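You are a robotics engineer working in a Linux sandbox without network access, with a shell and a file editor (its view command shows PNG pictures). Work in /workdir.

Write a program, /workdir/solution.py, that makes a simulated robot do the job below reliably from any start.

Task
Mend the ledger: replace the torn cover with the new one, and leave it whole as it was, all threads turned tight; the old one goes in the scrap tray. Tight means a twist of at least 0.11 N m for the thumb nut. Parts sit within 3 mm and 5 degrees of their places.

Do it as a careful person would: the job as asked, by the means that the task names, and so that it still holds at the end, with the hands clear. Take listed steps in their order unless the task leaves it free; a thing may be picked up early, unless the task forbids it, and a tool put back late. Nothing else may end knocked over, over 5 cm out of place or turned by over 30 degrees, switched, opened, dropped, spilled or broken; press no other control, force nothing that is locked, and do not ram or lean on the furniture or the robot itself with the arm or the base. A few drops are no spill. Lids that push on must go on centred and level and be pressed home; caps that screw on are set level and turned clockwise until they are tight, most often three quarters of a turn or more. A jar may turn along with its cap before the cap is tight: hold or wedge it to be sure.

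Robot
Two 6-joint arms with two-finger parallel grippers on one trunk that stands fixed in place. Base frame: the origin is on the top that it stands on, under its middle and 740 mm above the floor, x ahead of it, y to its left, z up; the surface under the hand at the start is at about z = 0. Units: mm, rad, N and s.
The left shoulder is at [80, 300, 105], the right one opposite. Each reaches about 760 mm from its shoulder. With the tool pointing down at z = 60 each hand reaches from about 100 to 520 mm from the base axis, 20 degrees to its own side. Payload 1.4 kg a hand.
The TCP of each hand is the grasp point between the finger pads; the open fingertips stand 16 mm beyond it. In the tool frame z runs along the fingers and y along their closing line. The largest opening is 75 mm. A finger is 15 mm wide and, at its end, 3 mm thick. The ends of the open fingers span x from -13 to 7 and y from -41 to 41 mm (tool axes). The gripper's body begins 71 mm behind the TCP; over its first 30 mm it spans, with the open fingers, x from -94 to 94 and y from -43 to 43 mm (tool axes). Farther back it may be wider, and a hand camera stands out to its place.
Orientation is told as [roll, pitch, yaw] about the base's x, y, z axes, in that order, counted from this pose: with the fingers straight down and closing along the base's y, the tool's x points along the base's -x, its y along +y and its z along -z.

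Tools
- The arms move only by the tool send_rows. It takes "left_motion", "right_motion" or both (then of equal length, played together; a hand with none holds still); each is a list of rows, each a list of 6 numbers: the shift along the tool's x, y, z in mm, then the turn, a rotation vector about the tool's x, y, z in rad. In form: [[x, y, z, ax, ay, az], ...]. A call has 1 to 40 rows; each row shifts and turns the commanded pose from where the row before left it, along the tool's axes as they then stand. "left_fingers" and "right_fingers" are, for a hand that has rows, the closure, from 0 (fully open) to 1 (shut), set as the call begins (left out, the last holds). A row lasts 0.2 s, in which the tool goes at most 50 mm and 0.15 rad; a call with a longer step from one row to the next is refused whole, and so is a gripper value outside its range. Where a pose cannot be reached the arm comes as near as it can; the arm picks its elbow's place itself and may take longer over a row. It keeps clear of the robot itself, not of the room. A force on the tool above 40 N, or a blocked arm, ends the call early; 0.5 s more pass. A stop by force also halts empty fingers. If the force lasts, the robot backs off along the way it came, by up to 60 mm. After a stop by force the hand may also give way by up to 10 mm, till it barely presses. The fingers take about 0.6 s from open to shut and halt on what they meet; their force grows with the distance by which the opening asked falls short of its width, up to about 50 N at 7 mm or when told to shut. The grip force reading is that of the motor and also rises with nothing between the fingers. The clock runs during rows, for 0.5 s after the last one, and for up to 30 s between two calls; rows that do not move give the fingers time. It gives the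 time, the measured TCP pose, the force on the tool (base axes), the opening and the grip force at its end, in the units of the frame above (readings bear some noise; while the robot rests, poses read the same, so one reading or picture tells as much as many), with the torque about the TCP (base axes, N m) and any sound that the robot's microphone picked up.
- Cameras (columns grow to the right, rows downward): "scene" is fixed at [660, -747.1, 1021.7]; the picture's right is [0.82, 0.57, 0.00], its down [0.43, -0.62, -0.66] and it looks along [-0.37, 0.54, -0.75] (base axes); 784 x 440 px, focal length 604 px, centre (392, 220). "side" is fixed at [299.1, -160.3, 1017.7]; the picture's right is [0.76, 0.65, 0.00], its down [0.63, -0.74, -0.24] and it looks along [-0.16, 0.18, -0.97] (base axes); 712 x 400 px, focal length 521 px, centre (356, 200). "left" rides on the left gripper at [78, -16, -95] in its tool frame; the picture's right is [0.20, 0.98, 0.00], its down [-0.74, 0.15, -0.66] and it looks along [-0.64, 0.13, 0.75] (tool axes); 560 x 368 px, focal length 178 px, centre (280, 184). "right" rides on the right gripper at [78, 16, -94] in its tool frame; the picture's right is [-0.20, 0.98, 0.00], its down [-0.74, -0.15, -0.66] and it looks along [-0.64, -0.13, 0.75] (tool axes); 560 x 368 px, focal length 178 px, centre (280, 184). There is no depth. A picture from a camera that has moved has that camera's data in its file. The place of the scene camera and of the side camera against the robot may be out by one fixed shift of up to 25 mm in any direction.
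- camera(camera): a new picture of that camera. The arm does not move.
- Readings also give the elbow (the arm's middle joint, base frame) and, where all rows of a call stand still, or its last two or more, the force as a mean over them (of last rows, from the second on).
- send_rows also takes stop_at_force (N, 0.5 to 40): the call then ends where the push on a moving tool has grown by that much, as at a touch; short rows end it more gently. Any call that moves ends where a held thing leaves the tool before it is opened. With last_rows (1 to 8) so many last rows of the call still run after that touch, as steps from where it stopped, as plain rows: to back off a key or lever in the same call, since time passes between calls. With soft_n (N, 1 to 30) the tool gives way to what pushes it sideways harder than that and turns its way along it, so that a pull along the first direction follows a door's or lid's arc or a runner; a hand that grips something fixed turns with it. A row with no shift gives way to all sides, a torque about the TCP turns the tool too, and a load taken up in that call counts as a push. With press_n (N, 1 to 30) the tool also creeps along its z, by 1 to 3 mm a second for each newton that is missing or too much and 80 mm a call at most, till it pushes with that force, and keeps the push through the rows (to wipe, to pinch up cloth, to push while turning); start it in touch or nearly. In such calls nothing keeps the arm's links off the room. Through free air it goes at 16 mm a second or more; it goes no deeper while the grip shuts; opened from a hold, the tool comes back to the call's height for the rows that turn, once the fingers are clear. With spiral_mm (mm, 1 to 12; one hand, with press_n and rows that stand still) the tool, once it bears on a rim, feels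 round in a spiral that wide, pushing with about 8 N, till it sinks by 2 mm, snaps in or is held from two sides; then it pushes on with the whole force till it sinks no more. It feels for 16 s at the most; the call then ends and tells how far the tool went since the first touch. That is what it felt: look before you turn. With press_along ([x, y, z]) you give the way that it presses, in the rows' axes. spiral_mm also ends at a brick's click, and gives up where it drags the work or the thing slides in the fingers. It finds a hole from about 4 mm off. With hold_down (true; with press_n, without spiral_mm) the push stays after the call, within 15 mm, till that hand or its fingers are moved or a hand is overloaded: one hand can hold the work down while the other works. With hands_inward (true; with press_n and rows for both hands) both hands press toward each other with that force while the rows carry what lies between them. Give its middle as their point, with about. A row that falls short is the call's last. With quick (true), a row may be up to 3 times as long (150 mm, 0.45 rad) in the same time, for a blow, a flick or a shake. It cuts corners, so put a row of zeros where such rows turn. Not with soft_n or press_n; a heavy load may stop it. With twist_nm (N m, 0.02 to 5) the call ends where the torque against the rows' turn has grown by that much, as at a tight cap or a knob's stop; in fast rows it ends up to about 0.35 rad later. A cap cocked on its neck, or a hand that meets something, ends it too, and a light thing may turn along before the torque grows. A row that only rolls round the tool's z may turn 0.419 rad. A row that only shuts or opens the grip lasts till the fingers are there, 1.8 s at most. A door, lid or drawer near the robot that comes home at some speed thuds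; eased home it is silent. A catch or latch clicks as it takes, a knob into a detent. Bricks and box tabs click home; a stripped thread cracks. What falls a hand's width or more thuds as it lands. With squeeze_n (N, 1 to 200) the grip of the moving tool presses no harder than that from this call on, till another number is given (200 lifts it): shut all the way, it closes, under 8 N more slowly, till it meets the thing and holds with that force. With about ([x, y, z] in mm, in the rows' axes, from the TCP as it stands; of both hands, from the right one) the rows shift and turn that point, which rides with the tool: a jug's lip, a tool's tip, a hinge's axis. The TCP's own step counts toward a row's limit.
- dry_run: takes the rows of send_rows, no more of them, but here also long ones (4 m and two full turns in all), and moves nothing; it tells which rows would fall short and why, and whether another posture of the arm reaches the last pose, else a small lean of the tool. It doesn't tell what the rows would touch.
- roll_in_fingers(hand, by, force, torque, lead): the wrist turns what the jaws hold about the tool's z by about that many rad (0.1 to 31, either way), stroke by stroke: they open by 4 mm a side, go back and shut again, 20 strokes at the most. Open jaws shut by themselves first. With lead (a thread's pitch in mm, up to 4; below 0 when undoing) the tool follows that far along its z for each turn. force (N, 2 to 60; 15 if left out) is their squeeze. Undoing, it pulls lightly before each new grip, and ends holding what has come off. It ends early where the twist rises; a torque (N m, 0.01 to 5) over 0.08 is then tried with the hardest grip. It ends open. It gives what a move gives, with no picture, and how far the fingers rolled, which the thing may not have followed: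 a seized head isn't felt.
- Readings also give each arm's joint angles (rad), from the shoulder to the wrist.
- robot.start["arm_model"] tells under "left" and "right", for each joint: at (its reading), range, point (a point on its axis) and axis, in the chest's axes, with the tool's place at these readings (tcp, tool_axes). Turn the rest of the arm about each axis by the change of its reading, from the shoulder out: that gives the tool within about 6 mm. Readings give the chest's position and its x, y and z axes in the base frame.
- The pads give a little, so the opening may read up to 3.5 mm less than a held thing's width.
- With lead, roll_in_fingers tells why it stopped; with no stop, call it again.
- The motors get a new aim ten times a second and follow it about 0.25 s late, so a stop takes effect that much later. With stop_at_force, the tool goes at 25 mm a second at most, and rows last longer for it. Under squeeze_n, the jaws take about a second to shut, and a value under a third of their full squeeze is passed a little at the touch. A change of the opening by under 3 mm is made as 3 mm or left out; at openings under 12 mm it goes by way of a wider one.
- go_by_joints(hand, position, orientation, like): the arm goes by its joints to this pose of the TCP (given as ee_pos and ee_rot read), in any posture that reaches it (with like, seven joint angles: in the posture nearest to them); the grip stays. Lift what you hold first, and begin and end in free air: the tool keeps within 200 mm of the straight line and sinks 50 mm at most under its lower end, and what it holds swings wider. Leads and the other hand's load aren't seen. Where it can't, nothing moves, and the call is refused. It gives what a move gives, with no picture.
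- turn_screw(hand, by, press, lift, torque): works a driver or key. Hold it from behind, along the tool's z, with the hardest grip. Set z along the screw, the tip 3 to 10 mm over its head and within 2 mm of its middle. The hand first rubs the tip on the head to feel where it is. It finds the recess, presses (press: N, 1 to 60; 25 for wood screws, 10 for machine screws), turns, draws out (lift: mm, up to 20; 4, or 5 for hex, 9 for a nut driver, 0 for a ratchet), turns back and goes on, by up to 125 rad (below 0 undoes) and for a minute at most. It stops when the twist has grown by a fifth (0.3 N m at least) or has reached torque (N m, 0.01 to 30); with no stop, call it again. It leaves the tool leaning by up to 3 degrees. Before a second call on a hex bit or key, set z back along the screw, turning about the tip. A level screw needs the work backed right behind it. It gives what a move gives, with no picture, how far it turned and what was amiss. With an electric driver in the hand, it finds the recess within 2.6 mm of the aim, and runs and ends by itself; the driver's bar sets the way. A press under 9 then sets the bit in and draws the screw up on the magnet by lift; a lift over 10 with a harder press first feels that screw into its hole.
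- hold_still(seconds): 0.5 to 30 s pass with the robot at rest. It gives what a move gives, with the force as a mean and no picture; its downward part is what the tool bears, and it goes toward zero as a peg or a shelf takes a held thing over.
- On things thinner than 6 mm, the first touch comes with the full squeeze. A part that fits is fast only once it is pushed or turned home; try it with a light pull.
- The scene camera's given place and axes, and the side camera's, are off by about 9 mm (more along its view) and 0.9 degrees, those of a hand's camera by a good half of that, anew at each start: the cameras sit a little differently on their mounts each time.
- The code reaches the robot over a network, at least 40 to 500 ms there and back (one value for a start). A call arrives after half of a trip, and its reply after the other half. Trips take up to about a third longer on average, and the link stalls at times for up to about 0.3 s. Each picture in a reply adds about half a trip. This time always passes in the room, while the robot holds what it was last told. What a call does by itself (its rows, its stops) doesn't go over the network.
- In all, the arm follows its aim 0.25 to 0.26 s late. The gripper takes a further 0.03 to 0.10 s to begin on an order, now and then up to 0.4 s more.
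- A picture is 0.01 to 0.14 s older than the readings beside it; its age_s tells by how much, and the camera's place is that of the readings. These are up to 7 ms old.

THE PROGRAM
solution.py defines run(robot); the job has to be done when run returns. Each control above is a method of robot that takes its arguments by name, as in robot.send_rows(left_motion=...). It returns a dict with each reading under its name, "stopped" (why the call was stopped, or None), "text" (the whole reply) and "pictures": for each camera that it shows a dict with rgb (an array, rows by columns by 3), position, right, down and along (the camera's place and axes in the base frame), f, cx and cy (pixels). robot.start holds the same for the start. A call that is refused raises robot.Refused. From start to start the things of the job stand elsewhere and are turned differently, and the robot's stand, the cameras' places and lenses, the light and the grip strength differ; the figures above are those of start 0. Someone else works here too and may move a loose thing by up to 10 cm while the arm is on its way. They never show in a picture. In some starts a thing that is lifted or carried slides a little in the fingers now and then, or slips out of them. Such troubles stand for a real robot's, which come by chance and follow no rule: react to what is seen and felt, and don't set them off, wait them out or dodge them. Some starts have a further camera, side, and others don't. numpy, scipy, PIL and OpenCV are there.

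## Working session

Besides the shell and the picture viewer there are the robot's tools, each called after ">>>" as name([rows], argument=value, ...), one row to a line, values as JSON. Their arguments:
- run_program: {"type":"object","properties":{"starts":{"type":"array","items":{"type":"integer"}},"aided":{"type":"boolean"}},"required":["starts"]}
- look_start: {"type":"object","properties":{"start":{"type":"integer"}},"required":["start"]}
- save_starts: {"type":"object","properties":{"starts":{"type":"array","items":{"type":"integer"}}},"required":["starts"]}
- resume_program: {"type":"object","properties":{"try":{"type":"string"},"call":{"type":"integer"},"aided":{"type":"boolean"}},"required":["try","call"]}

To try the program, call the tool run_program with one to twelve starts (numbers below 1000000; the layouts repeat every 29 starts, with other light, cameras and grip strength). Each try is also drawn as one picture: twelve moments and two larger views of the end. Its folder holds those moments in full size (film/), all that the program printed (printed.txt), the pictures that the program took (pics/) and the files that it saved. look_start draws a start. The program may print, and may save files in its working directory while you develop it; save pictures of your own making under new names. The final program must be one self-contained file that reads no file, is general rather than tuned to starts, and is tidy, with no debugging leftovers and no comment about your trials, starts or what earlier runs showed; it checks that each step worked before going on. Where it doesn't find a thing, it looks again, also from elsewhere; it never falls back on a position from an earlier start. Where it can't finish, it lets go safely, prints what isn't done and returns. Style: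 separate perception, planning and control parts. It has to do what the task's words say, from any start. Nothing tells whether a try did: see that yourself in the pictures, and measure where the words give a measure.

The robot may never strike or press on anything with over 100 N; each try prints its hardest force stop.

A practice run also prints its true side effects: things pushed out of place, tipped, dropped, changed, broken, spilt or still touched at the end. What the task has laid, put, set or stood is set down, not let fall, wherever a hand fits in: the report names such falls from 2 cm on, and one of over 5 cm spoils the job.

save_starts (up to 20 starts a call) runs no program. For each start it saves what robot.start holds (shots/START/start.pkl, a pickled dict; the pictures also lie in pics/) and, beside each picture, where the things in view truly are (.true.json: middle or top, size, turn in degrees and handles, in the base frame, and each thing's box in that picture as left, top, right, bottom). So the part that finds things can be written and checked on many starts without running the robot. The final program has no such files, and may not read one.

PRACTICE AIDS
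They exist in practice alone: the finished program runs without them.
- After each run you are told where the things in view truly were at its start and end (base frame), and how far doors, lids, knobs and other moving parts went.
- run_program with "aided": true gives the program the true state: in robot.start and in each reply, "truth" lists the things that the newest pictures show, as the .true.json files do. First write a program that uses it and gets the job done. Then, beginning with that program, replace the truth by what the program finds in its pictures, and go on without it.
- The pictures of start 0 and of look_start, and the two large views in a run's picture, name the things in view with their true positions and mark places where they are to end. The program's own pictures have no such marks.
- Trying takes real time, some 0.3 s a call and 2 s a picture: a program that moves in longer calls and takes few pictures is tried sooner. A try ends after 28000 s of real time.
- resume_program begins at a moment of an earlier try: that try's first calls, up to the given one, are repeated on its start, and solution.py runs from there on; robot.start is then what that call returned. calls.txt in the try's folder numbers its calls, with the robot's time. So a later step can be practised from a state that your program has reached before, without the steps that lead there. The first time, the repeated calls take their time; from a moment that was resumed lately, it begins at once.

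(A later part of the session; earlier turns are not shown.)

```bash
cd /workdir; wc -l src/*.py dev/debug.py; cat src/a_geometry.py src/b_kinematics.py src/c_things.py
```

```text
   104 src/a_geometry.py
    87 src/b_kinematics.py
   205 src/c_things.py
   207 src/d_edges.py
   108 src/e_search.py
   118 src/f_calibration.py
   191 src/g_world.py
   303 src/h_planning.py
   294 src/i_control.py
   462 src/j_task.py
    96 dev/debug.py
  2175 total
import copy
import itertools
from collections import Counter
from dataclasses import dataclass
from functools import cached_property

import cv2
import numpy as np
from scipy import ndimage
from scipy.optimize import least_squares
from scipy.spatial.transform import Rotation


# =====================================================================================
# Geometry. Poses are 4 x 4 matrices, lengths are in mm, angles in rad.
# =====================================================================================

POINT_DOWN = np.diag([-1.0, 1.0, -1.0, 1.0])


def rotation(vector):
    return cv2.Rodrigues(np.asarray(vector, float))[0]


def rotation_vector(matrix):
    return Rotation.from_matrix(matrix[:3, :3]).as_rotvec()


def make_pose(position=(0, 0, 0), turn=(0, 0, 0)):
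    pose = np.eye(4)
    pose[:3, :3] = rotation(turn)
    pose[:3, 3] = position
    return pose


def shift(x=0.0, y=0.0, z=0.0):
    return make_pose((x, y, z))


def flat_pose(x, y, z, yaw):
    return make_pose((x, y, z), (0, 0, yaw))


def down_pose(position, yaw):
    """A tool pose with the fingers straight down; at yaw 0 they close along the base's y."""
    return make_pose(position, (0, 0, yaw)) @ POINT_DOWN


def inverse(pose):
    out = np.eye(4)
    out[:3, :3] = pose[:3, :3].T
    out[:3, 3] = -pose[:3, :3].T @ pose[:3, 3]
    return out


def apply(pose, points):
    return np.asarray(points, float) @ pose[:3, :3].T + pose[:3, 3]


def twist_of(pose):
    """The six numbers (shift, rotation vector) that make_pose turns into this pose."""
    return np.r_[pose[:3, 3], rotation_vector(pose)]


def flattened(pose, z):
    return flat_pose(pose[0, 3], pose[1, 3], z, yaw_of(pose))


def distance(first, second):
    return float(np.linalg.norm(first[:3, 3] - second[:3, 3]))


def yaw_of(pose):
    return float(np.arctan2(pose[1, 0], pose[0, 0]))


def tool_yaw(pose):
    return float(np.arctan2(-pose[1, 0], -pose[0, 0]))


def tilt_of(pose):
    return float(np.arccos(min(1.0, abs(pose[2, 2]))))


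def wrap(angle):
    return (angle + np.pi) % (2 * np.pi) - np.pi


def heading(angle):
    return np.array([np.cos(angle), np.sin(angle), 0.0])


def blend(first, second, share):
    """The pose that lies this share of the way from the first to the second."""
    step = twist_of(inverse(first) @ second) * share
    return first @ make_pose(step[:3], step[3:])


def adjoint(pose):
    """Carries a small twist from the pose's own axes into those that the pose is given in."""
    out = np.zeros((6, 6))
    out[:3, :3] = out[3:, 3:] = pose[:3, :3]
    out[:3, 3:] = np.cross(pose[:3, 3], pose[:3, :3].T).T
    return out


# =====================================================================================
# Kinematics
# =====================================================================================

class Chain:
    """The six joints of one arm as the robot describes them."""

    JOINTS = [0, 1, 3, 4, 5, 6]

    def __init__(self, start, side):
        model = start["arm_model"][side]
        chest = np.array(start["chest position"], float)
        self.zero = np.array(model["at"])[self.JOINTS]
        self.limits = np.array(model["range"])[self.JOINTS]
        self.points = np.array(model["point"])[self.JOINTS] + chest
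        axes = np.array(model["axis"])[self.JOINTS]
        self.axes = axes / np.linalg.norm(axes, axis=1, keepdims=True)
        turn = Rotation.from_matrix(np.array(model["tool_axes"]).T).as_rotvec()
        self.tool = make_pose(np.array(model["tcp"]) + chest, turn)
        self.foot = self.points[0] * [1, 1, 0]

    def links(self, angles):
        """The tool's pose, each joint's axis and a point on each axis."""
        turn, offset = np.eye(3), np.zeros(3)
        axes, points = np.empty((6, 3)), np.empty((6, 3))
        for i, change in enumerate(angles - self.zero):
            axes[i] = turn @ self.axes[i]
            points[i] = turn @ self.points[i] + offset
            turn = turn @ rotation(self.axes[i] * change)
            offset = points[i] - turn @ self.points[i]
        pose = np.eye(4)
        pose[:3, :3], pose[:3, 3] = turn, offset
        return pose @ self.tool, axes, points

    def forward(self, angles):
        return self.links(angles)[0]

    def first_guess(self, pose):
        """Joint angles that turn the arm, in its starting posture, toward this pose."""
        foot_to_wrist = apply(pose, WRIST_IN_TOOL) - self.foot
        now = apply(self.tool, WRIST_IN_TOOL) - self.foot
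        swing = wrap(np.arctan2(foot_to_wrist[1], foot_to_wrist[0]) - np.arctan2(now[1], now[0]))
        roll = wrap(tool_yaw(pose) - tool_yaw(self.tool) - swing)
        guess = self.zero.copy()
        guess[0] += swing * self.axes[0, 2]
        guess[5] = wrap(guess[5] + roll * np.sign(self.axes[5, 2]))
        return guess

    def solve(self, pose, guess=None):
        """Joint angles for a tool pose, or None. The joints' limits are not looked at."""
        angles = self.first_guess(pose) if guess is None else np.array(guess, float)
        for _ in range(20):
            now, axes, points = self.links(angles)
            turn = cv2.Rodrigues(pose[:3, :3] @ now[:3, :3].T)[0].ravel()
            error = np.r_[(pose[:3, 3] - now[:3, 3]) / 300, turn]
            if np.abs(error).max() < 3e-5:
                return angles
            jacobian = np.r_[np.cross(axes, now[:3, 3] - points).T / 300, axes.T]
            step = np.linalg.solve(jacobian.T @ jacobian + 1e-5 * np.eye(6), jacobian.T @ error)
            angles += step * min(1.0, 0.5 / np.abs(step).max())
        return None

    def margin(self, angles):
        """How far the joint nearest to a limit is from it."""
        return float(min((angles - self.limits[:, 0]).min(), (self.limits[:, 1] - angles).min()))

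    def weight_torques(self, angles):
        """Roughly what the arm's own weight asks of each joint, in N m."""
        pose, axes, points = self.links(angles)
        masses = ((1.2, (points[1] + points[2]) / 2, 2), (1.0, (points[2] + points[3]) / 2, 3),
                  (0.5, points[4], 4), (0.4, points[5], 5), (0.7, apply(pose, (-44, 0, -110)), 6))
        torques = np.zeros(6)
        for mass, centre, carriers in masses:
            lever = (centre - points[:carriers]) / 1000
            torques[:carriers] += 9.81 * mass * (axes[:carriers, 1] * lever[:, 0]
                                                 - axes[:carriers, 0] * lever[:, 1])
        return torques


WRIST_IN_TOOL = np.array([-44.0, 0.0, -165.0])


def read_pose(reply, side):
    turn = Rotation.from_euler("xyz", reply[side + "_ee_rot"]).as_rotvec()
    return make_pose(reply[side + "_ee_pos"], turn) @ POINT_DOWN


# =====================================================================================
# What the things look like. Each has its origin under its middle. A cover and the ledger
# have x toward the spine.
# =====================================================================================

BOOK_HALF = np.array([82.5, 112.5])     # the ledger's and the covers'
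BOARD_HEIGHT = 3.0
BAR_EDGE, BAR_HEIGHT = 56.0, 12.0       # the stiff bar along a cover's spine
BAR_MIDDLE = (BAR_EDGE + BOOK_HALF[0]) / 2
POSTS = np.array([[69.3, 70.0, 0.0], [69.3, -70.0, 0.0]])
PAGES_HEIGHT, POST_HEIGHT = 27.0, 46.0
HOLE_RADIUS = 3.6
NUT_RADIUS, NUT_HEIGHT = 12.0, 13.0
NUT_SEAT = PAGES_HEIGHT + BAR_HEIGHT    # the height of a tight nut's underside
NUT_FREE = POST_HEIGHT - 1              # that of a nut at the top of its thread
THREAD_LEAD = 1 / (2 * np.pi)           # mm a rad
TRAY_HALF, TRAY_HEIGHT, TRAY_FLOOR = np.array([102.5, 132.5]), 28.0, 4.0
FINGER_REACH = 16.0                     # from the TCP to the fingertips
FULL_OPENING = 75.0

GREEN, BLUE, SLATE = np.array([[85, 110, 80], [60, 85, 140], [70, 75, 105]], float)
BROWN, UMBER, BRASS = np.array([[125, 85, 58], [105, 72, 60], [215, 170, 80]], float)
PAPER, GREY, RED = np.array([[215, 205, 180], [150, 148, 145], [190, 110, 100]], float)

# Each tint's chroma, and how far a pixel may differ: in hue, or, for the greys, in chroma.
TINTS = {"green": ((-0.13, -0.22), 0.5), "blue": ((-0.25, 0.43), 0.35), "brown": ((0.34, -0.36), 0.3),
         "brass": ((0.24, -0.68), 0.22), "grey": ((0.04, -0.05), 0.09), "white": ((0.03, -0.07), 0.12)}


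@dataclass(eq=False)
class Thing:
    """A thing of the job: how it is told in a picture, its solid parts, and where it is."""
    name: str
    outline: "Outline"
    tint: str                   # the colour of its face
    half: np.ndarray            # half the size of its face
    face: float                 # the height of its face
    solids: list                # boxes, each as its lowest and highest corner
    least_edges: int            # a sighting has to match so many
    level: float = 0.0          # the height of what it lies on
    pose: np.ndarray = None     # None while it is not found, is covered or is in a hand
    refuge: np.ndarray = None   # where a cover can be put back if it does not get to its goal
    landmark: int = None
    on_ledger: bool = False     # a cover that sits on the posts
    astray: bool = False        # it has fallen, and may lie at any height and slant

    def corners(self):
        return np.vstack([box_corners(*solid) for solid in self.solids])

    def underside(self):
        counts = np.ceil(self.half / 8).astype(int) + 1
        return np.array([(x, y, 0) for x in np.linspace(-1, 1, counts[0]) * self.half[0]
                         for y in np.linspace(-1, 1, counts[1]) * self.half[1]])


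def make_cover(torn):
    name, tint = ("torn cover", "brown") if torn else ("new cover", "blue")
    cover = Thing(name, None, tint, BOOK_HALF, BOARD_HEIGHT, [], 40)
    dress_cover(cover)
    return cover


def dress_cover(cover, nut_heights=None):
    """Gives the cover the looks that it has by itself, or on the posts with nuts at these heights."""
    x, y = BOOK_HALF
    cover.on_ledger = nut_heights is not None
    cover.outline = cover_outline(cover.tint == "brown", cover.on_ledger)
    cover.solids = [((-x, -y, 0), (x, y, BOARD_HEIGHT)), ((BAR_EDGE, -y, 0), (x, y, BAR_HEIGHT))]
    for index, post in enumerate(POSTS):
        if not cover.on_ledger:
            cover.outline.ring(post + (0, 0, BAR_HEIGHT), HOLE_RADIUS, -SLATE, count=10)
        elif nut_heights[index] is None:
            cover.solids.append((post - (4, 4, 0), post + (4, 4, POST_HEIGHT - PAGES_HEIGHT)))
        else:
            r, top = NUT_RADIUS, nut_heights[index] + NUT_HEIGHT - PAGES_HEIGHT
            cover.solids.append((post - (r, r, 0), post + (r, r, top)))
            draw_nut(cover.outline, post + (0, 0, top - NUT_HEIGHT), 16)
            cover.outline.blocks.append((post - (r - 1, r - 1, 0), post + (r - 1, r - 1, top - 1)))


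def make_ledger():
    x, y = BOOK_HALF
    posts = [(post - (4, 4, 0), post + (4, 4, POST_HEIGHT)) for post in POSTS]
    return Thing("ledger", ledger_outline(), "white", BOOK_HALF - 3, PAGES_HEIGHT,
                 [((-x, -y, 0), (x, y, PAGES_HEIGHT))] + posts, 20)


def make_nut():
    r = NUT_RADIUS
    return Thing("thumb nut", nut_outline(), "brass", np.array([r - 2, r - 2]), NUT_HEIGHT,
                 [((-r, -r, 0), (r, r, NUT_HEIGHT))], 10)


def make_tray():
    (x, y), wall, z = TRAY_HALF, 4.0, TRAY_HEIGHT
    solids = [((-x, -y, 0), (x, y, TRAY_FLOOR)), ((-x, -y, 0), (wall - x, y, z)),
              ((x - wall, -y, 0), (x, y, z)), ((-x, -y, 0), (x, wall - y, z)),
              ((-x, y - wall, 0), (x, y, z))]
    return Thing("scrap tray", tray_outline(), "grey", TRAY_HALF, z / 2, solids, 24)


def box_corners(low, high):
    return np.array(list(itertools.product(*zip(low, high))), float)


def cover_outline(torn, on_ledger):
    """A cover's gilt border, its label, its rim and its bar, and the pages under a torn corner."""
    face, bar = (BROWN, UMBER) if torn else (BLUE, SLATE)
    (x, y), z, top = BOOK_HALF, BOARD_HEIGHT, BAR_HEIGHT
    outline = Outline()
    fore, back, side, shaded = -74.0, 47.5, 103.2, 0.75 * GREEN
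    border = dict(contrast=BRASS - face, ridge=True)
    outline.line((fore, -18 if torn else 3 - side, z), (fore, side - 3, z), (1, 0, 0), **border)
    outline.line((back, 3 - side, z), (back, side - 3, z), (-1, 0, 0), **border)
    outline.line((fore + 3, side, z), (back - 3, side, z), (0, -1, 0), **border)
    outline.line((-6 if torn else fore + 3, -side, z), (back - 3, -side, z), (0, 1, 0), **border)
    for way, label_end in ((1, -55.25), (-1, 28.75)):
        outline.line((-53, 9.4 * way, z), (27, 9.4 * way, z), (0, -way, 0), PAPER - face)
        outline.line((label_end, -7, z), (label_end, 7, z), (way, 0, 0), PAPER - face, step=4)
        far_side = dict(inward=(0, -way, 0), facing=(0, -way, 0))
        corner = -8.0 if torn and way < 0 else 2 - x
        outline.line((corner, y * way, z), (BAR_EDGE - 2, y * way, z), contrast=face - shaded, **far_side)
        outline.line((BAR_EDGE + 3, y * way, top), (x - 3, y * way, top), contrast=bar - shaded,
                     **far_side)
    outline.line((-x, -16 if torn else 2 - y, z), (-x, y - 2, z), (1, 0, 0), face - shaded, facing=(1, 0, 0))
    if torn and on_ledger:
        outline.line((-x, 2 - y, z), (-x, -24, z), (1, 0, 0), PAPER - GREEN, facing=(1, 0, 0))
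        outline.line((2 - x, -y, z), (-16, -y, z), (0, 1, 0), PAPER - GREEN, facing=(0, 1, 0))
    outline.line((x, 2 - y, top), (x, y - 2, top), (-1, 0, 0), bar - shaded, facing=(-1, 0, 0))
    outline.line((BAR_EDGE, 2 - y, top), (BAR_EDGE, y - 2, top), (1, 0, 0), bar, facing=(-1, 0, 0))
    outline.blocks.append(((BAR_EDGE, -y, 0), (x, y, top)))
    return outline


def ledger_outline():
    """The ledger without its front cover: the top page and the posts."""
    fore, back, side, z = -79.9, 81.3, 108.8, PAGES_HEIGHT
    outline = Outline()
    for way, x in ((1, fore), (-1, back)):
        outline.line((x, 2 - side, z), (x, side - 2, z), (way, 0, 0), PAPER - GREEN)
        outline.line((fore + 2, side * way, z), (back - 2, side * way, z), (0, -way, 0), PAPER - GREEN)
    for post in POSTS:
        outline.flanks(post + (0, 0, z + 2), 15, 2.65, BRASS * 0.8 - PAPER, count=5)
        outline.ring(post + (0, 0, POST_HEIGHT - 1), 2.65, BRASS * 0.8 - PAPER, half=-1)
    return outline


def nut_outline():
    outline = Outline()
    draw_nut(outline, np.zeros(3), 24)
    return outline


def draw_nut(outline, foot, count):
    """The rim of a nut's top: brighter than its own side, and more golden than anything behind it."""
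    for half, contrast in ((1, BRASS - GREEN), (-1, (1, 0.1, -1))):
        outline.ring(foot + (0, 0, NUT_HEIGHT - 0.7), NUT_RADIUS - 0.1, contrast, count, half)


def tray_outline():
    """The outer edge of the tray's rim, where it stands out from the table by being less green."""
    (x, y), z = TRAY_HALF - 0.3, TRAY_HEIGHT - 0.5
    outline = Outline()
    for way in (1, -1):
        for start, end, inward in (((x * way, 12 - y, z), (x * way, y - 12, z), (-way, 0, 0)),
                                   ((12 - x, y * way, z), (x - 12, y * way, z), (0, -way, 0))):
            outline.line(start, end, inward, (1, -1.85, 1), facing=np.add(inward, (0, 0, -0.1)))
    return outline


def fingers_outline(side):
    """The open fingers as the hand's own camera sees them, in the tool's axes."""
    z = np.array([11.55, 3.55, -4.45, -12.45, -24.45, -38.45])
    front = np.array([5.9, 6.1, 6.4, 6.9, 8.0, 8.7])
    nearer = ([-12.1, -19.15, -23.45, -27.6, -33.9, -41.5], [41.15, 42.45, 43.7, 44.75, 48.6, 53.85])
    farther = ([-10.7, -17.75, -23.55, -29.15, -37.7, -47.8], [40.95, 42.2, 43.3, 44.2, 47.75, 52.75])
    dark = dict(contrast=(-1, -1, -1), facing=(1, 0, -1))
    outline = Outline()
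    for way, (rear, outer) in zip((-1, 1) if side == "left" else (1, -1), (nearer, farther)):
        inner_edge = np.c_[rear, np.full(6, 38.5 * way), z]
        outer_edge = np.c_[front, np.multiply(outer, way), z]
        for edge, inward in ((inner_edge, (1, way, 0)), (outer_edge, (-1, -way, 0))):
            for start, end in zip(edge, edge[1:]):
                outline.line(start, end, inward, step=np.linalg.norm(end - start) / 3, **dark)
        outline.add((6.85, 39.3 * way, 13.55), (0, 1.5, 0), (0, 0, -1), **dark)
    return outline


def hand_bodies(opening):
    """Convex bodies that cover the fingers and the gripper, in the tool's axes."""
    sections = (((8, 16), (-13, 16), 3.5), ((8, -12), (-31, -12), 7.5), ((11, -40), (-50, -40), 18),
                ((15, -68), (-66, -68), 33))
    bodies = [box_corners((-94, -47, -120), (24, 47, -62))]
    for way, pair in itertools.product((1, -1), zip(sections, sections[1:])):
        bodies.append(np.array([(x, way * (opening / 2 + y), z) for front, rear, thick in pair
                                for (x, z), y in ((front, 0), (front, thick), (rear, 0))]))
    return bodies


def hand_points(opening):
    """The points of the fingers and of the gripper's body that may meet something below."""
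    body = list(itertools.product(np.linspace(-94, 94, 9), (-43, 0, 43), [-68]))
    return np.vstack(hand_bodies(opening)[1:] + [body])
```

```bash
cd /workdir; cat src/h_planning.py
```

```text
# =====================================================================================
# Planning
# =====================================================================================

HOVER = 82.0                # a TCP height at which the fingers pass over all things of the job
CLEARANCE = 11.0            # between a carried thing and what is under it
CARRY_LIMIT = 80.0          # nothing is carried higher
NUT_GRIP = FINGER_REACH + 1.5   # the TCP over a gripped nut's underside
BAR_GRIPS = [down_pose((BAR_MIDDLE, 0, BOARD_HEIGHT + FINGER_REACH + 0.5), yaw)
             for yaw in (-np.pi / 2, np.pi / 2)]


class Reach:
    """What one arm can do, by its joints' limits and by what stands behind it."""

    RADIUS = 535.0                              # from its foot, with the fingers down
    POLE_RADIUS, WRIST_RADIUS = 22.0, 70.0
    ELBOW_LIMIT, HAND_LIMIT = -20.0, 65.0       # the least x of each

    def __init__(self, side, calibration):
        self.side, self.calibration, self.chain = side, calibration, calibration.chains[side]
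        self.outward = 1 if side == "left" else -1

    def angles(self, pose, margin=0.015):
        """Joint angles for the pose, unless the arm would be near a limit, the pole or the wall."""
        angles = self.calibration.angles(self.side, pose)
        if angles is None or self.chain.margin(angles) < margin:
            return None
        tool, _, points = self.chain.links(angles)
        elbow, wrist = points[2], points[4]
        pole = inverse(tool)[:2, :2] @ -tool[:2, 3]
        gap = min(np.linalg.norm(np.maximum(np.abs(pole) - (94, 35), 0)),
                  np.linalg.norm(wrist[:2]) - self.WRIST_RADIUS)
        is_clear = gap > self.POLE_RADIUS and elbow[0] > self.ELBOW_LIMIT and tool[0, 3] > self.HAND_LIMIT
        return angles if is_clear else None

    def ease(self, *poses):
        """The least margin to a joint's limit at these poses; 0 if one is out of reach."""
        margins = []
        for pose in poses:
            angles = self.angles(pose)
            if angles is None:
                return 0.0
            margins.append(self.chain.margin(angles))
        return min(margins)

    def turn_between(self, first, last):
        """How far the hand turns, within its wrist's range, from one pose to the other; or None."""
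        ends = [self.calibration.angles(self.side, pose) for pose in (first, last)]
        if any(angles is None for angles in ends):
            return None
        turn = (ends[1] - ends[0])[[0, 5]] @ np.sign(self.chain.axes[[0, 5], 2])
        return turn + wrap(tool_yaw(last) - tool_yaw(first) - turn)

    def bearing(self, point):
        return float(np.arctan2(point[1] - self.chain.foot[1], point[0] - self.chain.foot[0]))

    def around(self, swing, radius, z, roll=0.0):
        """A tool pose by the arm's own frame, whatever the calibration: swing counts outward."""
        swing *= self.outward
        pose = down_pose(self.chain.foot + radius * heading(swing) + (0, 0, z), swing + roll)
        return self.calibration.tool(self.side, self.chain.solve(pose))


def survey_poses(reach):
    """High poses from which the hand's camera sees all of this arm's side of the table."""
    stops = ((0.0, 300, 0.0), (-0.6, 300, 0.0), (-1.0, 290, 0.0), (-1.05, 270, 1.3), (-0.3, 190, 0.0))
    for swing, radius, roll in stops:
        yield reach.around(swing, radius, 158, roll * reach.outward)


def viewing_poses(reach, point, terrain):
    """Varied poses from which the hand's camera looks down on a point, as near to it as can be."""
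    bearing, hand = reach.bearing(point), hand_points(FULL_OPENING)
    for roll, z in ((0.0, 135), (1.4, 105), (0.6, 150), (-1.4, 95), (-0.6, 125)):
        for short in (0, 30, 60, 90, 120, 160):
            place = point * (1, 1, 0) + 30 * heading(bearing + roll) - short * heading(bearing)
            pose = down_pose(place + (0, 0, z), bearing + roll)
            is_safe = place[0] > 110 and terrain.headroom(apply(pose, hand)) > 12
            if is_safe and reach.angles(pose, 0.03) is not None:
                yield pose
                break


def joint_path(reach, first, last):
    """Tool poses along the straight way of the joints, none lower than its lower end."""
    count = int(np.ceil(max(np.abs(last - first).max() / 0.07, 1)))
    poses = [reach.calibration.tool(reach.side, first + (last - first) * k / count)
             for k in range(count + 1)]
    floor = min(poses[0][2, 3], poses[-1][2, 3])
    return [shift(z=max(0, floor - pose[2, 3])) @ pose for pose in poses[1:]]


def route(reach, start_angles, goal, terrain, opening):
    """A way for the empty hand to the goal: straight if that is clear, else over the top; or None."""
    def is_clear(pose):
        return terrain.headroom(apply(pose, points)) > 4 and reach.angles(pose, -0.1) is not None

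    goal_angles = reach.angles(goal)
    if goal_angles is None:
        return None
    ends = [reach.calibration.tool(reach.side, start_angles), goal]
    points = hand_points(opening)
    for z in (None, HOVER + 15, 125, 150):
        stops = [] if z is None else [highest_over(reach, end, z) for end in ends]
        stops = [start_angles] + [stop for stop in stops if stop is not None] + [goal_angles]
        poses = [pose for pair in zip(stops, stops[1:]) for pose in joint_path(reach, *pair)]
        between = [pose for pose in poses if all(np.hypot(*(pose - end)[:2, 3]) > 12 for end in ends)]
        if all(map(is_clear, between)):
            return poses
    return None


def highest_over(reach, pose, z):
    """Joint angles with the tool raised toward this height as far as it goes, or None."""
    for height in np.arange(z, pose[2, 3], -8):
        angles = reach.angles(shift(z=height - pose[2, 3]) @ pose)
        if angles is not None:
            return angles
    return None


def carry_path(reach, thing, hold, start, goal, terrain):
    """Tool poses that take a held thing low over the table from above start to above goal, or None."""
    under, hand, grip = thing.underside(), hand_points(30), inverse(hold)
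    turn = reach.turn_between(start @ grip, goal @ grip)
    for flats in [] if turn is None else level_ways(start, goal, turn):
        heights = np.array([CLEARANCE - terrain.headroom(apply(flat, under)) for flat in flats])
        if heights.max() > CARRY_LIMIT:
            continue
        heights = np.maximum(heights, [2 - terrain.headroom(apply(flat @ grip, hand)) for flat in flats])
        heights[[0, -1]] = np.maximum(heights[[0, -1]], (start[2, 3], goal[2, 3]))
        heights = ndimage.maximum_filter1d(heights, 3)
        poses = [shift(z=z) @ flat @ grip for z, flat in zip(heights, flats)]
        if is_smooth(reach, poses):
            return poses
    return None


def level_ways(start, goal, turn):
    """Rows of poses from start to goal, short ones first: each by one point, turning all along or there."""
    first, last = start[:2, 3], goal[:2, 3]
    sidesteps = ((0, 0), (45, 0), (90, 0), (-45, 0), (0, 60), (0, -60))
    points = [point + step for point in ((first + last) / 2, first, last) for step in sidesteps]
    legs = [np.linalg.norm([point - first, last - point], axis=1) + 1 for point in points]
    for point, (before, after) in sorted(zip(points, legs), key=lambda way: round(way[1].sum())):
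        for shares in ([before / (before + after)] * 2, [0, 1])[:2 if abs(turn) > 0.1 else 1]:
            keys = np.c_[[first, point, point, last], yaw_of(start) + turn * np.r_[0, shares, 1]]
            marks = np.r_[0, np.linalg.norm(np.diff(keys, axis=0) * (1, 1, 150), axis=1).cumsum()]
            steps = np.linspace(0, marks[-1], int(marks[-1] / 12) + 3)
            rows = np.array([np.interp(steps, marks, column) for column in keys.T]).T
            yield [flat_pose(x, y, 0, yaw) for x, y, yaw in rows]


def is_smooth(reach, poses):
    """Whether the arm can pass through these poses without a joint meeting its limit."""
    last = None
    for pose in poses:
        angles = reach.angles(pose)
        if angles is None or (last is not None and np.abs(angles - last).max() > 1):
            return False
        last = angles
    return True


def peek_pose(cover, goal, grip, terrain):
    """Where a held cover leaves the camera a view of the spine's side of its goal."""
    toward_camera = np.sign(grip[1, 0])
    poses = [goal @ shift(-40, along * toward_camera) for along in (12, 0, -12, 25, -25, 45, -45)]
    under = cover.underside()
    return next((pose for pose in poses if terrain.headroom(apply(pose, under)) > goal[2, 3] - CARRY_LIMIT), goal)


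@dataclass
class Move:
    side: str
    grip: np.ndarray        # the tool in the cover's axes
    goal: np.ndarray
    is_last: bool


def plan_cover_move(reaches, cover, goals, terrain):
    """A move of the cover to one of the goals, or to a place from which a second move gets it there."""
    def peek(goal, grip):
        return peek_pose(cover, goal, grip, terrain)

    def ease_at(reach, grip, pose):
        return min(0.2, reach.ease(pose @ grip, shift(z=30) @ pose @ grip))

    def ease_at_goal(reach, grip, goal):
        lifted = flattened(goal, POST_HEIGHT + CLEARANCE + 3)
        return min(0.2, reach.ease(goal @ grip, lifted @ grip, peek(lifted, grip) @ grip))

    def has_path(reach, grip, start, goal):
        return carry_path(reach, cover, inverse(grip), start, goal, terrain) is not None

    def has_room(grip, pose):
        return terrain.headroom(apply(pose @ grip, hand_points(45))) > -2

    ways = list(itertools.product(reaches, BAR_GRIPS))
    is_low = cover.level < 1 and not cover.astray
    firsts = [(ease_at(*way, cover.pose), way) for way in ways if not is_low or has_room(way[1], cover.pose)]
    firsts = [(ease, way) for ease, way in firsts if ease > 0]
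    lasts = [(ease_at_goal(*way, goal), way, goal) for way in ways for goal in goals]
    lasts = [last for last in lasts if last[0] > 0.035]

    direct = [(min(first, last) - 0.02 * abs(wrap(yaw_of(goal) - yaw_of(cover.pose))), way, goal)
              for first, way in firsts for last, other, goal in lasts if other is way]
    for _, (reach, grip), goal in sorted(direct, key=lambda option: -option[0]):
        if has_path(reach, grip, cover.pose, peek(goal, grip)):
            return Move(reach.side, grip, goal, True)

    def is_within_reach(spot):
        bar = apply(spot, (BAR_MIDDLE, 0, 0))
        return all(any(np.linalg.norm(bar - way[0].chain.foot) < Reach.RADIUS for _, way, *_ in choices)
                   for choices in (firsts, lasts))

    options = []
    for room, spot in [spot for spot in free_spots(cover, terrain) if is_within_reach(spot[1])][:800]:
        eases = {id(way): ease_at(*way, spot) if has_room(way[1], spot) else 0
                 for way in {id(option[1]): option[1] for option in firsts + lasts}.values()}
        for (first, way), (last, other, goal) in itertools.product(firsts, lasts):
            ease = min(eases[id(way)], eases[id(other)])
            if ease > 0.05:
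                merit = ease + (first + last) / 2 + min(room, 45) / 300 - distance(spot, cover.pose) / 5000
                options.append((merit, way, spot, other, goal))
    for _, way, spot, other, goal in sorted(options, key=lambda option: -option[0])[:150]:
        if has_path(*way, cover.pose, spot) and has_path(*other, spot, peek(goal, other[1])):
            return Move(way[0].side, way[1], spot, False)
    return None


def free_spots(cover, terrain, least_room=14):
    """Poses at which the cover lies on bare table, in mixed order, each with the room round it."""
    under, spots = cover.underside(), []
    for x, y in terrain.plan.places[::3, ::3][terrain.room[::3, ::3] > BOOK_HALF[0] + least_room - 4]:
        for yaw in np.radians(range(0, 360, 12)):
            spot = flat_pose(x, y, 0, yaw)
            room = terrain.elbow_room(apply(spot, under))
            if room >= least_room:
                spots.append((room, spot))
    return [spots[k] for k in np.random.default_rng(0).permutation(len(spots))]


@dataclass
class Sweep:
    """The yaws between which a hand can turn a nut, and the yaw with the best view of the cover."""
    side: str
    low: float
    high: float
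    view: float


def plan_sweep(reaches, cover, post, terrain):
    """The sweep of the hand that has the most room at this post, or None."""
    centre, points = apply(cover.pose, POSTS[post]), hand_points(40)
    body = points[points[:, 2] < -50]

    def free_yaws(reach):
        def is_free(yaw):
            low, high = (down_pose((*centre[:2], z), yaw) for z in (55, HOVER))
            return reach.ease(low, high) > 0.04 and terrain.headroom(apply(low, body)) > 0

        yaws = reach.bearing(centre) + np.linspace(-2.0, 2.0, 41)
        runs = [list(run) for free, run in itertools.groupby(yaws, is_free) if free]
        return max(runs, key=len, default=[])

    choices = {reach.side: free_yaws(reach) for reach in reaches}
    side = max(choices, key=lambda side: min(30, len(choices[side])) * (1.35 if side == "left" else 1))
    yaws = choices[side]
    if len(yaws) < 5:
        return None
    view = max(yaws, key=lambda yaw: heading(yaw) @ (centre - cover.pose[:3, 3]))
    return Sweep(side, yaws[0], yaws[-1], view)


def nut_rest(reach, taker, nut, hold, start, terrain, keep_from):
    """A place on bare table for a held nut: near, roomy, in the taker's reach and away from a point."""
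    places = terrain.plan.places[::2, ::2].reshape(-1, 2)
    room = terrain.room[::2, ::2].ravel()
    away = np.linalg.norm(places - start[:2, 3], axis=1)
    merit = 4 * np.minimum(room, 60) - away + np.minimum(np.linalg.norm(places - keep_from, axis=1), 380)
    for index in np.argsort(-merit):
        foot = np.r_[places[index], 0]
        if room[index] >= 28 and foot[0] > reach.HAND_LIMIT + 25 and nut_grips(taker, foot, terrain, 0.1):
            for tool in nut_grips(reach, foot, terrain, 0.1)[:1]:
                goal = flattened(tool @ hold, 0)
                if carry_path(reach, nut, hold, start, goal, terrain) is not None:
                    return goal
    return None


def nut_grips(reach, foot, terrain, margin=0.03):
    """Tool poses at which the hand can take a nut that stands here, the best first."""
    grips = []
    for roll in (0, 0.5, -0.5, 1.0, -1.0, 1.5, -1.5, 1.85, -1.85):
        grip = down_pose(foot + (0, 0, NUT_GRIP), reach.bearing(foot) + roll)
        if (reach.ease(grip, shift(z=HOVER - NUT_GRIP - foot[2]) @ grip) > margin
                and terrain.headroom(apply(grip, hand_points(42))) > -1):
            grips.append(grip)
    return grips
```

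```bash
cd /workdir; cat src/i_control.py
```

```text
# =====================================================================================
# Control
# =====================================================================================

class Trouble(Exception):
    """A step did not work; whoever catches this may look again and try anew."""


class Arm:
    """Moves one arm by true poses, and keeps what its readings tell."""

    BACKLASH = np.radians([0.12, 0.03, 0.0, 0.0, 0.045, 0.05])

    def __init__(self, robot, side, world):
        self.robot, self.side, self.world, self.calibration = robot, side, world, world.calibration
        self.chain, self.reach = self.calibration.chains[side], Reach(side, self.calibration)
        self.command = read_pose(robot.start, side)
        self.stated_mount = inverse(self.command) @ Picture(robot.start["pictures"][side]).pose
        self.motors = self.chain.solve(self.command, self.chain.zero)
        self.slack, self.trim = np.zeros(6), np.zeros(6)
        self.held = None
        self.hold = self.first_hold = None      # the held thing in the tool's axes: now, and as taken
        self.is_parked, self.was_stopped = False, False
        self.note(robot.start)

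    def note_pose(self, read, guess):
        motors = self.chain.solve(read, guess)
        if motors is not None:
            self.slack = np.clip(self.slack + motors - self.motors, -self.BACKLASH, self.BACKLASH)
            self.motors = motors
        self.read, self.angles = read, self.motors - self.slack

    def note(self, reply):
        self.joints = list(reply[self.side + "_joint angles"])
        self.note_pose(read_pose(reply, self.side), np.array(self.joints)[Chain.JOINTS])
        self.opening = reply[self.side + "_gripper_width"]
        self.force = np.array(reply.get(self.side + "_mean force", reply[self.side + "_contact_force"]))
        self.moment = np.array(reply[self.side + "_moment"])

    @property
    def pose(self):
        return self.calibration.tool(self.side, self.angles)

    def view(self):
        data = self.robot.camera(camera=self.side)["pictures"][self.side]
        self.note_pose(Picture(data).pose @ inverse(self.stated_mount), self.motors)
        return View(data, self.side, self.angles, self.opening, self.calibration)

    def command_for(self, pose):
        angles = self.calibration.angles(self.side, pose)
        if angles is None:
            raise Trouble(f"the {self.side} arm does not reach {pose[:3, 3].round()}")
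        return self.chain.forward(np.clip(angles + self.trim, *(self.chain.limits + (0.004, -0.004)).T))

    def send(self, commands, stride=25.0, wait=0, rest=0, opening=None, **options):
        """Plays rows through these commanded poses; tells whether something stopped them."""
        poses, pace = [self.command] * (wait + 1), 0.36 if options.get("quick") else 0.145
        for command in commands:
            first, step = poses[-1], twist_of(inverse(poses[-1]) @ command)
            count = int(max(np.linalg.norm(step[:3]) / stride, np.linalg.norm(step[3:]) / pace)) + 1
            poses += [blend(first, command, (k + 1) / count) for k in range(count)]
        poses += [poses[-1]] * rest
        if opening is not None:
            options[self.side + "_fingers"] = float(1 - opening / FULL_OPENING)
        self.is_parked = False
        for first in range(0, len(poses) - 1, 40):
            part = poses[first:first + 41]
            rows = [twist_of(inverse(a) @ b).tolist() for a, b in zip(part, part[1:])]
            try:
                reply = self.robot.send_rows(**{self.side + "_motion": rows}, **options)
            except self.robot.Refused as refusal:
                raise Trouble(f"a move of the {self.side} arm was refused: {refusal}") from None
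            self.note(reply)
            self.command = self.where_stopped(part, reply["stopped"]) if reply["stopped"] else part[-1]
            self.was_stopped |= bool(reply["stopped"])
            if self.held is not None and self.opening < 12:
                raise Trouble(f"the {self.let_go(astray=True).name} slipped from the {self.side} hand")
            if reply["stopped"]:
                return True
        return False

    def where_stopped(self, poses, reason):
        """A stop leaves the command at the tool, or on the rows' line as far as the tool got."""
        def miss(pose):
            return np.linalg.norm(twist_of(inverse(pose) @ self.read) * (1, 1, 1, 100, 100, 100))

        if "line" not in reason:
            return self.read.copy()
        return min((blend(a, b, share) for a, b in zip(poses, poses[1:])
                    for share in np.linspace(0, 1, 6)), key=miss)

    def follow(self, poses, **options):
        return self.send([self.command_for(pose) for pose in poses], **options)

    def glide(self, poses, **options):
        """Follows poses through free air and comes to rest."""
        was_stopped = self.follow(poses, rest=2, **options)
        lag = twist_of(inverse(self.command) @ self.read)
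        if was_stopped or np.linalg.norm(lag[:3]) > 25 or np.linalg.norm(lag[3:]) > 0.12:
            self.command, self.trim = self.read.copy(), np.zeros(6)
            raise Trouble(f"the {self.side} arm did not get where it was sent")

    def reset_command(self):
        """In free air: makes the read pose the commanded one, whatever stops have made of that."""
        turn = Rotation.from_matrix((self.read @ POINT_DOWN)[:3, :3]).as_euler("xyz")
        try:
            reply = self.robot.go_by_joints(hand=self.side, position=self.read[:3, 3].tolist(),
                                            orientation=turn.tolist(), like=self.joints)
        except self.robot.Refused:
            return
        self.command, self.trim, self.was_stopped = self.read.copy(), np.zeros(6), False
        self.note(reply)

    def miss(self, pose):
        return twist_of(inverse(pose) @ self.pose)

    def settle(self, pose, tolerance=0.7, tries=5):
        """Trims the command till the tool rests at the pose, for the joints lag behind it."""
        for _ in range(tries):
            miss = self.miss(pose)
            if np.linalg.norm(miss[:3]) < tolerance and np.linalg.norm(miss[3:]) < tolerance / 90:
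                break
            commanded = self.chain.solve(self.command, self.motors)
            self.trim = np.clip(commanded - self.angles, -0.06, 0.06)
            self.follow([pose], stride=3, rest=1)

    def shut(self, squeeze):
        """Shuts the fingers; tells whether they met something as wide as a nut or a cover's bar."""
        self.send([], rest=6, opening=0, squeeze_n=squeeze)
        return 19 < self.opening < 30

    def open(self, opening):
        self.send([], rest=4, opening=opening)

    def take(self, thing, hold):
        self.held, self.hold, self.first_hold = thing, hold, hold
        thing.pose, thing.landmark, thing.astray = None, None, False

    def check_hold(self):
        """Looks how the held thing sits in the hand; gives the view with the thing masked."""
        view = self.view()
        guess = self.first_hold if self.held in self.world.nuts else self.hold
        seen = self.world.sight_held(view, self.held, guess)
        if seen is not None:
            self.hold = seen
        return view

    def let_go(self, astray=False):
        """Books the held thing as lying where it is now."""
        thing, self.held = self.held, None
        thing.pose, thing.astray = self.pose @ self.hold, astray
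        return thing

    def feel(self, pose, force, stride=2.0):
        """Goes slowly toward a pose; tells whether it met something on the way."""
        return self.follow([pose], stride=stride, stop_at_force=force)


class NutTurner:
    """One hand that turns the nut on one post, stroke by stroke, and keeps count of its height."""

    OPENING, SQUEEZE, HARDEST = 40, 40, 200
    GUARD = 0.11                # a stroke ends where the twist grows by so many N m
    AIM, PROOF = 0.20, 0.15     # N m beyond the friction: what is tried for, and what counts as tight

    def __init__(self, arm, post, sweep):
        self.arm, self.world, self.post, self.sweep = arm, arm.world, post, sweep
        self.most_strokes = int(2 * (NUT_FREE - NUT_SEAT) / THREAD_LEAD / (sweep.high - sweep.low))
        self.frictions = []     # the twists read at the ends of free clockwise strokes

    @property
    def height(self):
        height = self.world.nut_heights[self.post]
        return NUT_FREE if height is None else height

    @property
    def yaw(self):
        middle = (self.sweep.low + self.sweep.high) / 2
        return middle + wrap(tool_yaw(self.arm.pose) - middle)

    def grip(self, yaw, lift=0.0):
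        """The tool's pose with the nut between the fingers."""
        offset = self.arm.hold[:3, 3] if self.arm.held else (0, 0, NUT_GRIP + 0.5)
        underside = (*self.world.post_place(self.post)[:2], self.height + lift)
        return down_pose(underside, yaw) @ make_pose(np.negative(offset))

    def yaws_to(self, yaw, pace):
        return np.linspace(self.yaw, yaw, int(abs(yaw - self.yaw) / pace) + 2)[1:]

    def check_centred(self):
        if np.linalg.norm(self.arm.miss(self.grip(self.yaw))[:2]) > 7:
            raise Trouble("the hand was pushed off the nut's middle")

    def swing(self, yaw):
        """Opens the fingers and takes them round the nut to this yaw."""
        self.arm.glide([self.grip(step) for step in self.yaws_to(yaw, 0.34)], quick=True,
                       wait=3 if self.arm.opening < 35 else 0, opening=self.OPENING)
        self.check_centred()

    def look(self):
        """Finds the ledger anew, for it creeps; gives the nut's height as seen, which corrects the count."""
        if abs(self.yaw - self.sweep.view) > 0.3 or self.arm.opening < 35:
            self.swing(self.sweep.view)
        view = self.arm.view()
        if not self.world.sight(view, self.world.cover):
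            raise Trouble("the ledger is not where it was")
        seen = self.world.sight_nut_on_post(view, self.post)
        if seen is not None and abs(seen - self.height) > 2:
            self.world.note_nut(self.post, float(np.clip(seen, NUT_SEAT, NUT_FREE)))
        return seen

    def turn(self, yaw, press=0.0, is_guarded=True):
        """Grips the nut and turns it toward this yaw; tells whether a rising twist ended that."""
        first = self.yaw
        poses = [self.grip(step, (step - first) * THREAD_LEAD - press) for step in self.yaws_to(yaw, 0.14)]
        force = dict(squeeze_n=self.SQUEEZE, twist_nm=self.GUARD) if is_guarded else dict(squeeze_n=self.HARDEST)
        was_stopped = self.arm.follow(poses, wait=5 if self.arm.opening > 30 else 0, rest=1, opening=0, **force)
        self.world.cover.landmark = None
        if not 19 < self.arm.opening < 28:
            raise Trouble("the fingers lost the nut")
        self.check_centred()
        height = self.height + (self.yaw - first) * THREAD_LEAD
        self.world.note_nut(self.post, float(np.clip(height, NUT_SEAT, NUT_FREE)))
        return was_stopped

    def comes_up(self):
        """Pulls lightly at the gripped nut; tells whether it came off its post."""
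        arm, base, start = self.arm, self.arm.command, self.arm.pose[2, 3]
        for lift in range(5, 24, 3):
            arm.send([shift(z=lift) @ base], stride=2.5, rest=3)
            rise = arm.pose[2, 3] - start
            if arm.force[2] < (-3.5 if rise < 2.5 else -6):
                break
            if rise > 5:
                return True
        arm.send([base], stride=3)
        return False

    def undo(self):
        """Turns the nut off its thread, and ends with it lifted in the fingers."""
        for count in range(self.most_strokes):
            if count % 3 == 2:
                self.look()
            self.swing(self.sweep.low)
            is_stuck = self.turn(self.sweep.high, is_guarded=self.height > NUT_SEAT + 0.3)
            underside = np.clip(self.arm.pose[2, 3] - self.height, NUT_GRIP - 3, NUT_GRIP + 3)
            if (is_stuck or self.height > NUT_FREE - 1) and self.comes_up():
                self.world.note_nut(self.post, None)
                self.arm.take(self.world.nuts[self.post], shift(z=underside) @ POINT_DOWN)
                return
        raise Trouble("the nut does not come off")

    def start_thread(self):
        """Sets the held nut on the post and gives it its first stroke; tells whether it took."""
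        arm, high = self.arm, self.sweep.high
        arm.glide([self.grip(step, 15) for step in self.yaws_to(high, 0.14)] + [self.grip(high, 7)], stride=4)
        arm.check_hold()
        arm.settle(self.grip(high, 3), 0.4, 8)
        arm.follow([self.grip(high, -3)], stride=1, rest=1)
        arm.trim = np.zeros(6)
        self.turn(self.sweep.low, press=3)
        arm.follow([self.grip(self.yaw)], stride=2)
        if self.comes_up():
            self.world.note_nut(self.post, None)
            return False
        arm.held = None
        return True

    def tighten(self):
        """Turns the nut down till it bears the twist; tells whether that is on its seat."""
        for count in range(self.most_strokes):
            if count % 3 == 2:
                self.look()
            self.swing(self.sweep.high)
            if not self.turn(self.sweep.low + 0.3):
                self.frictions.append(self.arm.moment[2])
            elif self.wind_up() > self.PROOF:
                seen = self.look()
                return (self.height if seen is None else seen) < NUT_SEAT + 2
        raise Trouble("the nut does not get tight")

    def wind_up(self):
        """Turns on in small steps with the hardest grip; gives the twist that the nut has borne."""
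        friction = max(0.02, np.median(self.frictions or [0.04]))
        self.arm.shut(self.HARDEST)
        twists, borne = [], 0.0
        while borne < self.AIM and len(twists) < 14 and self.yaw > self.sweep.low:
            self.arm.send([self.arm.command @ flat_pose(0, 0, 0, 0.025)], rest=2)
            twists.append(self.arm.moment[2] - friction)
            if len(twists) >= 3:
                borne = max(borne, np.median(twists[-3:]))
        return float(borne)
```

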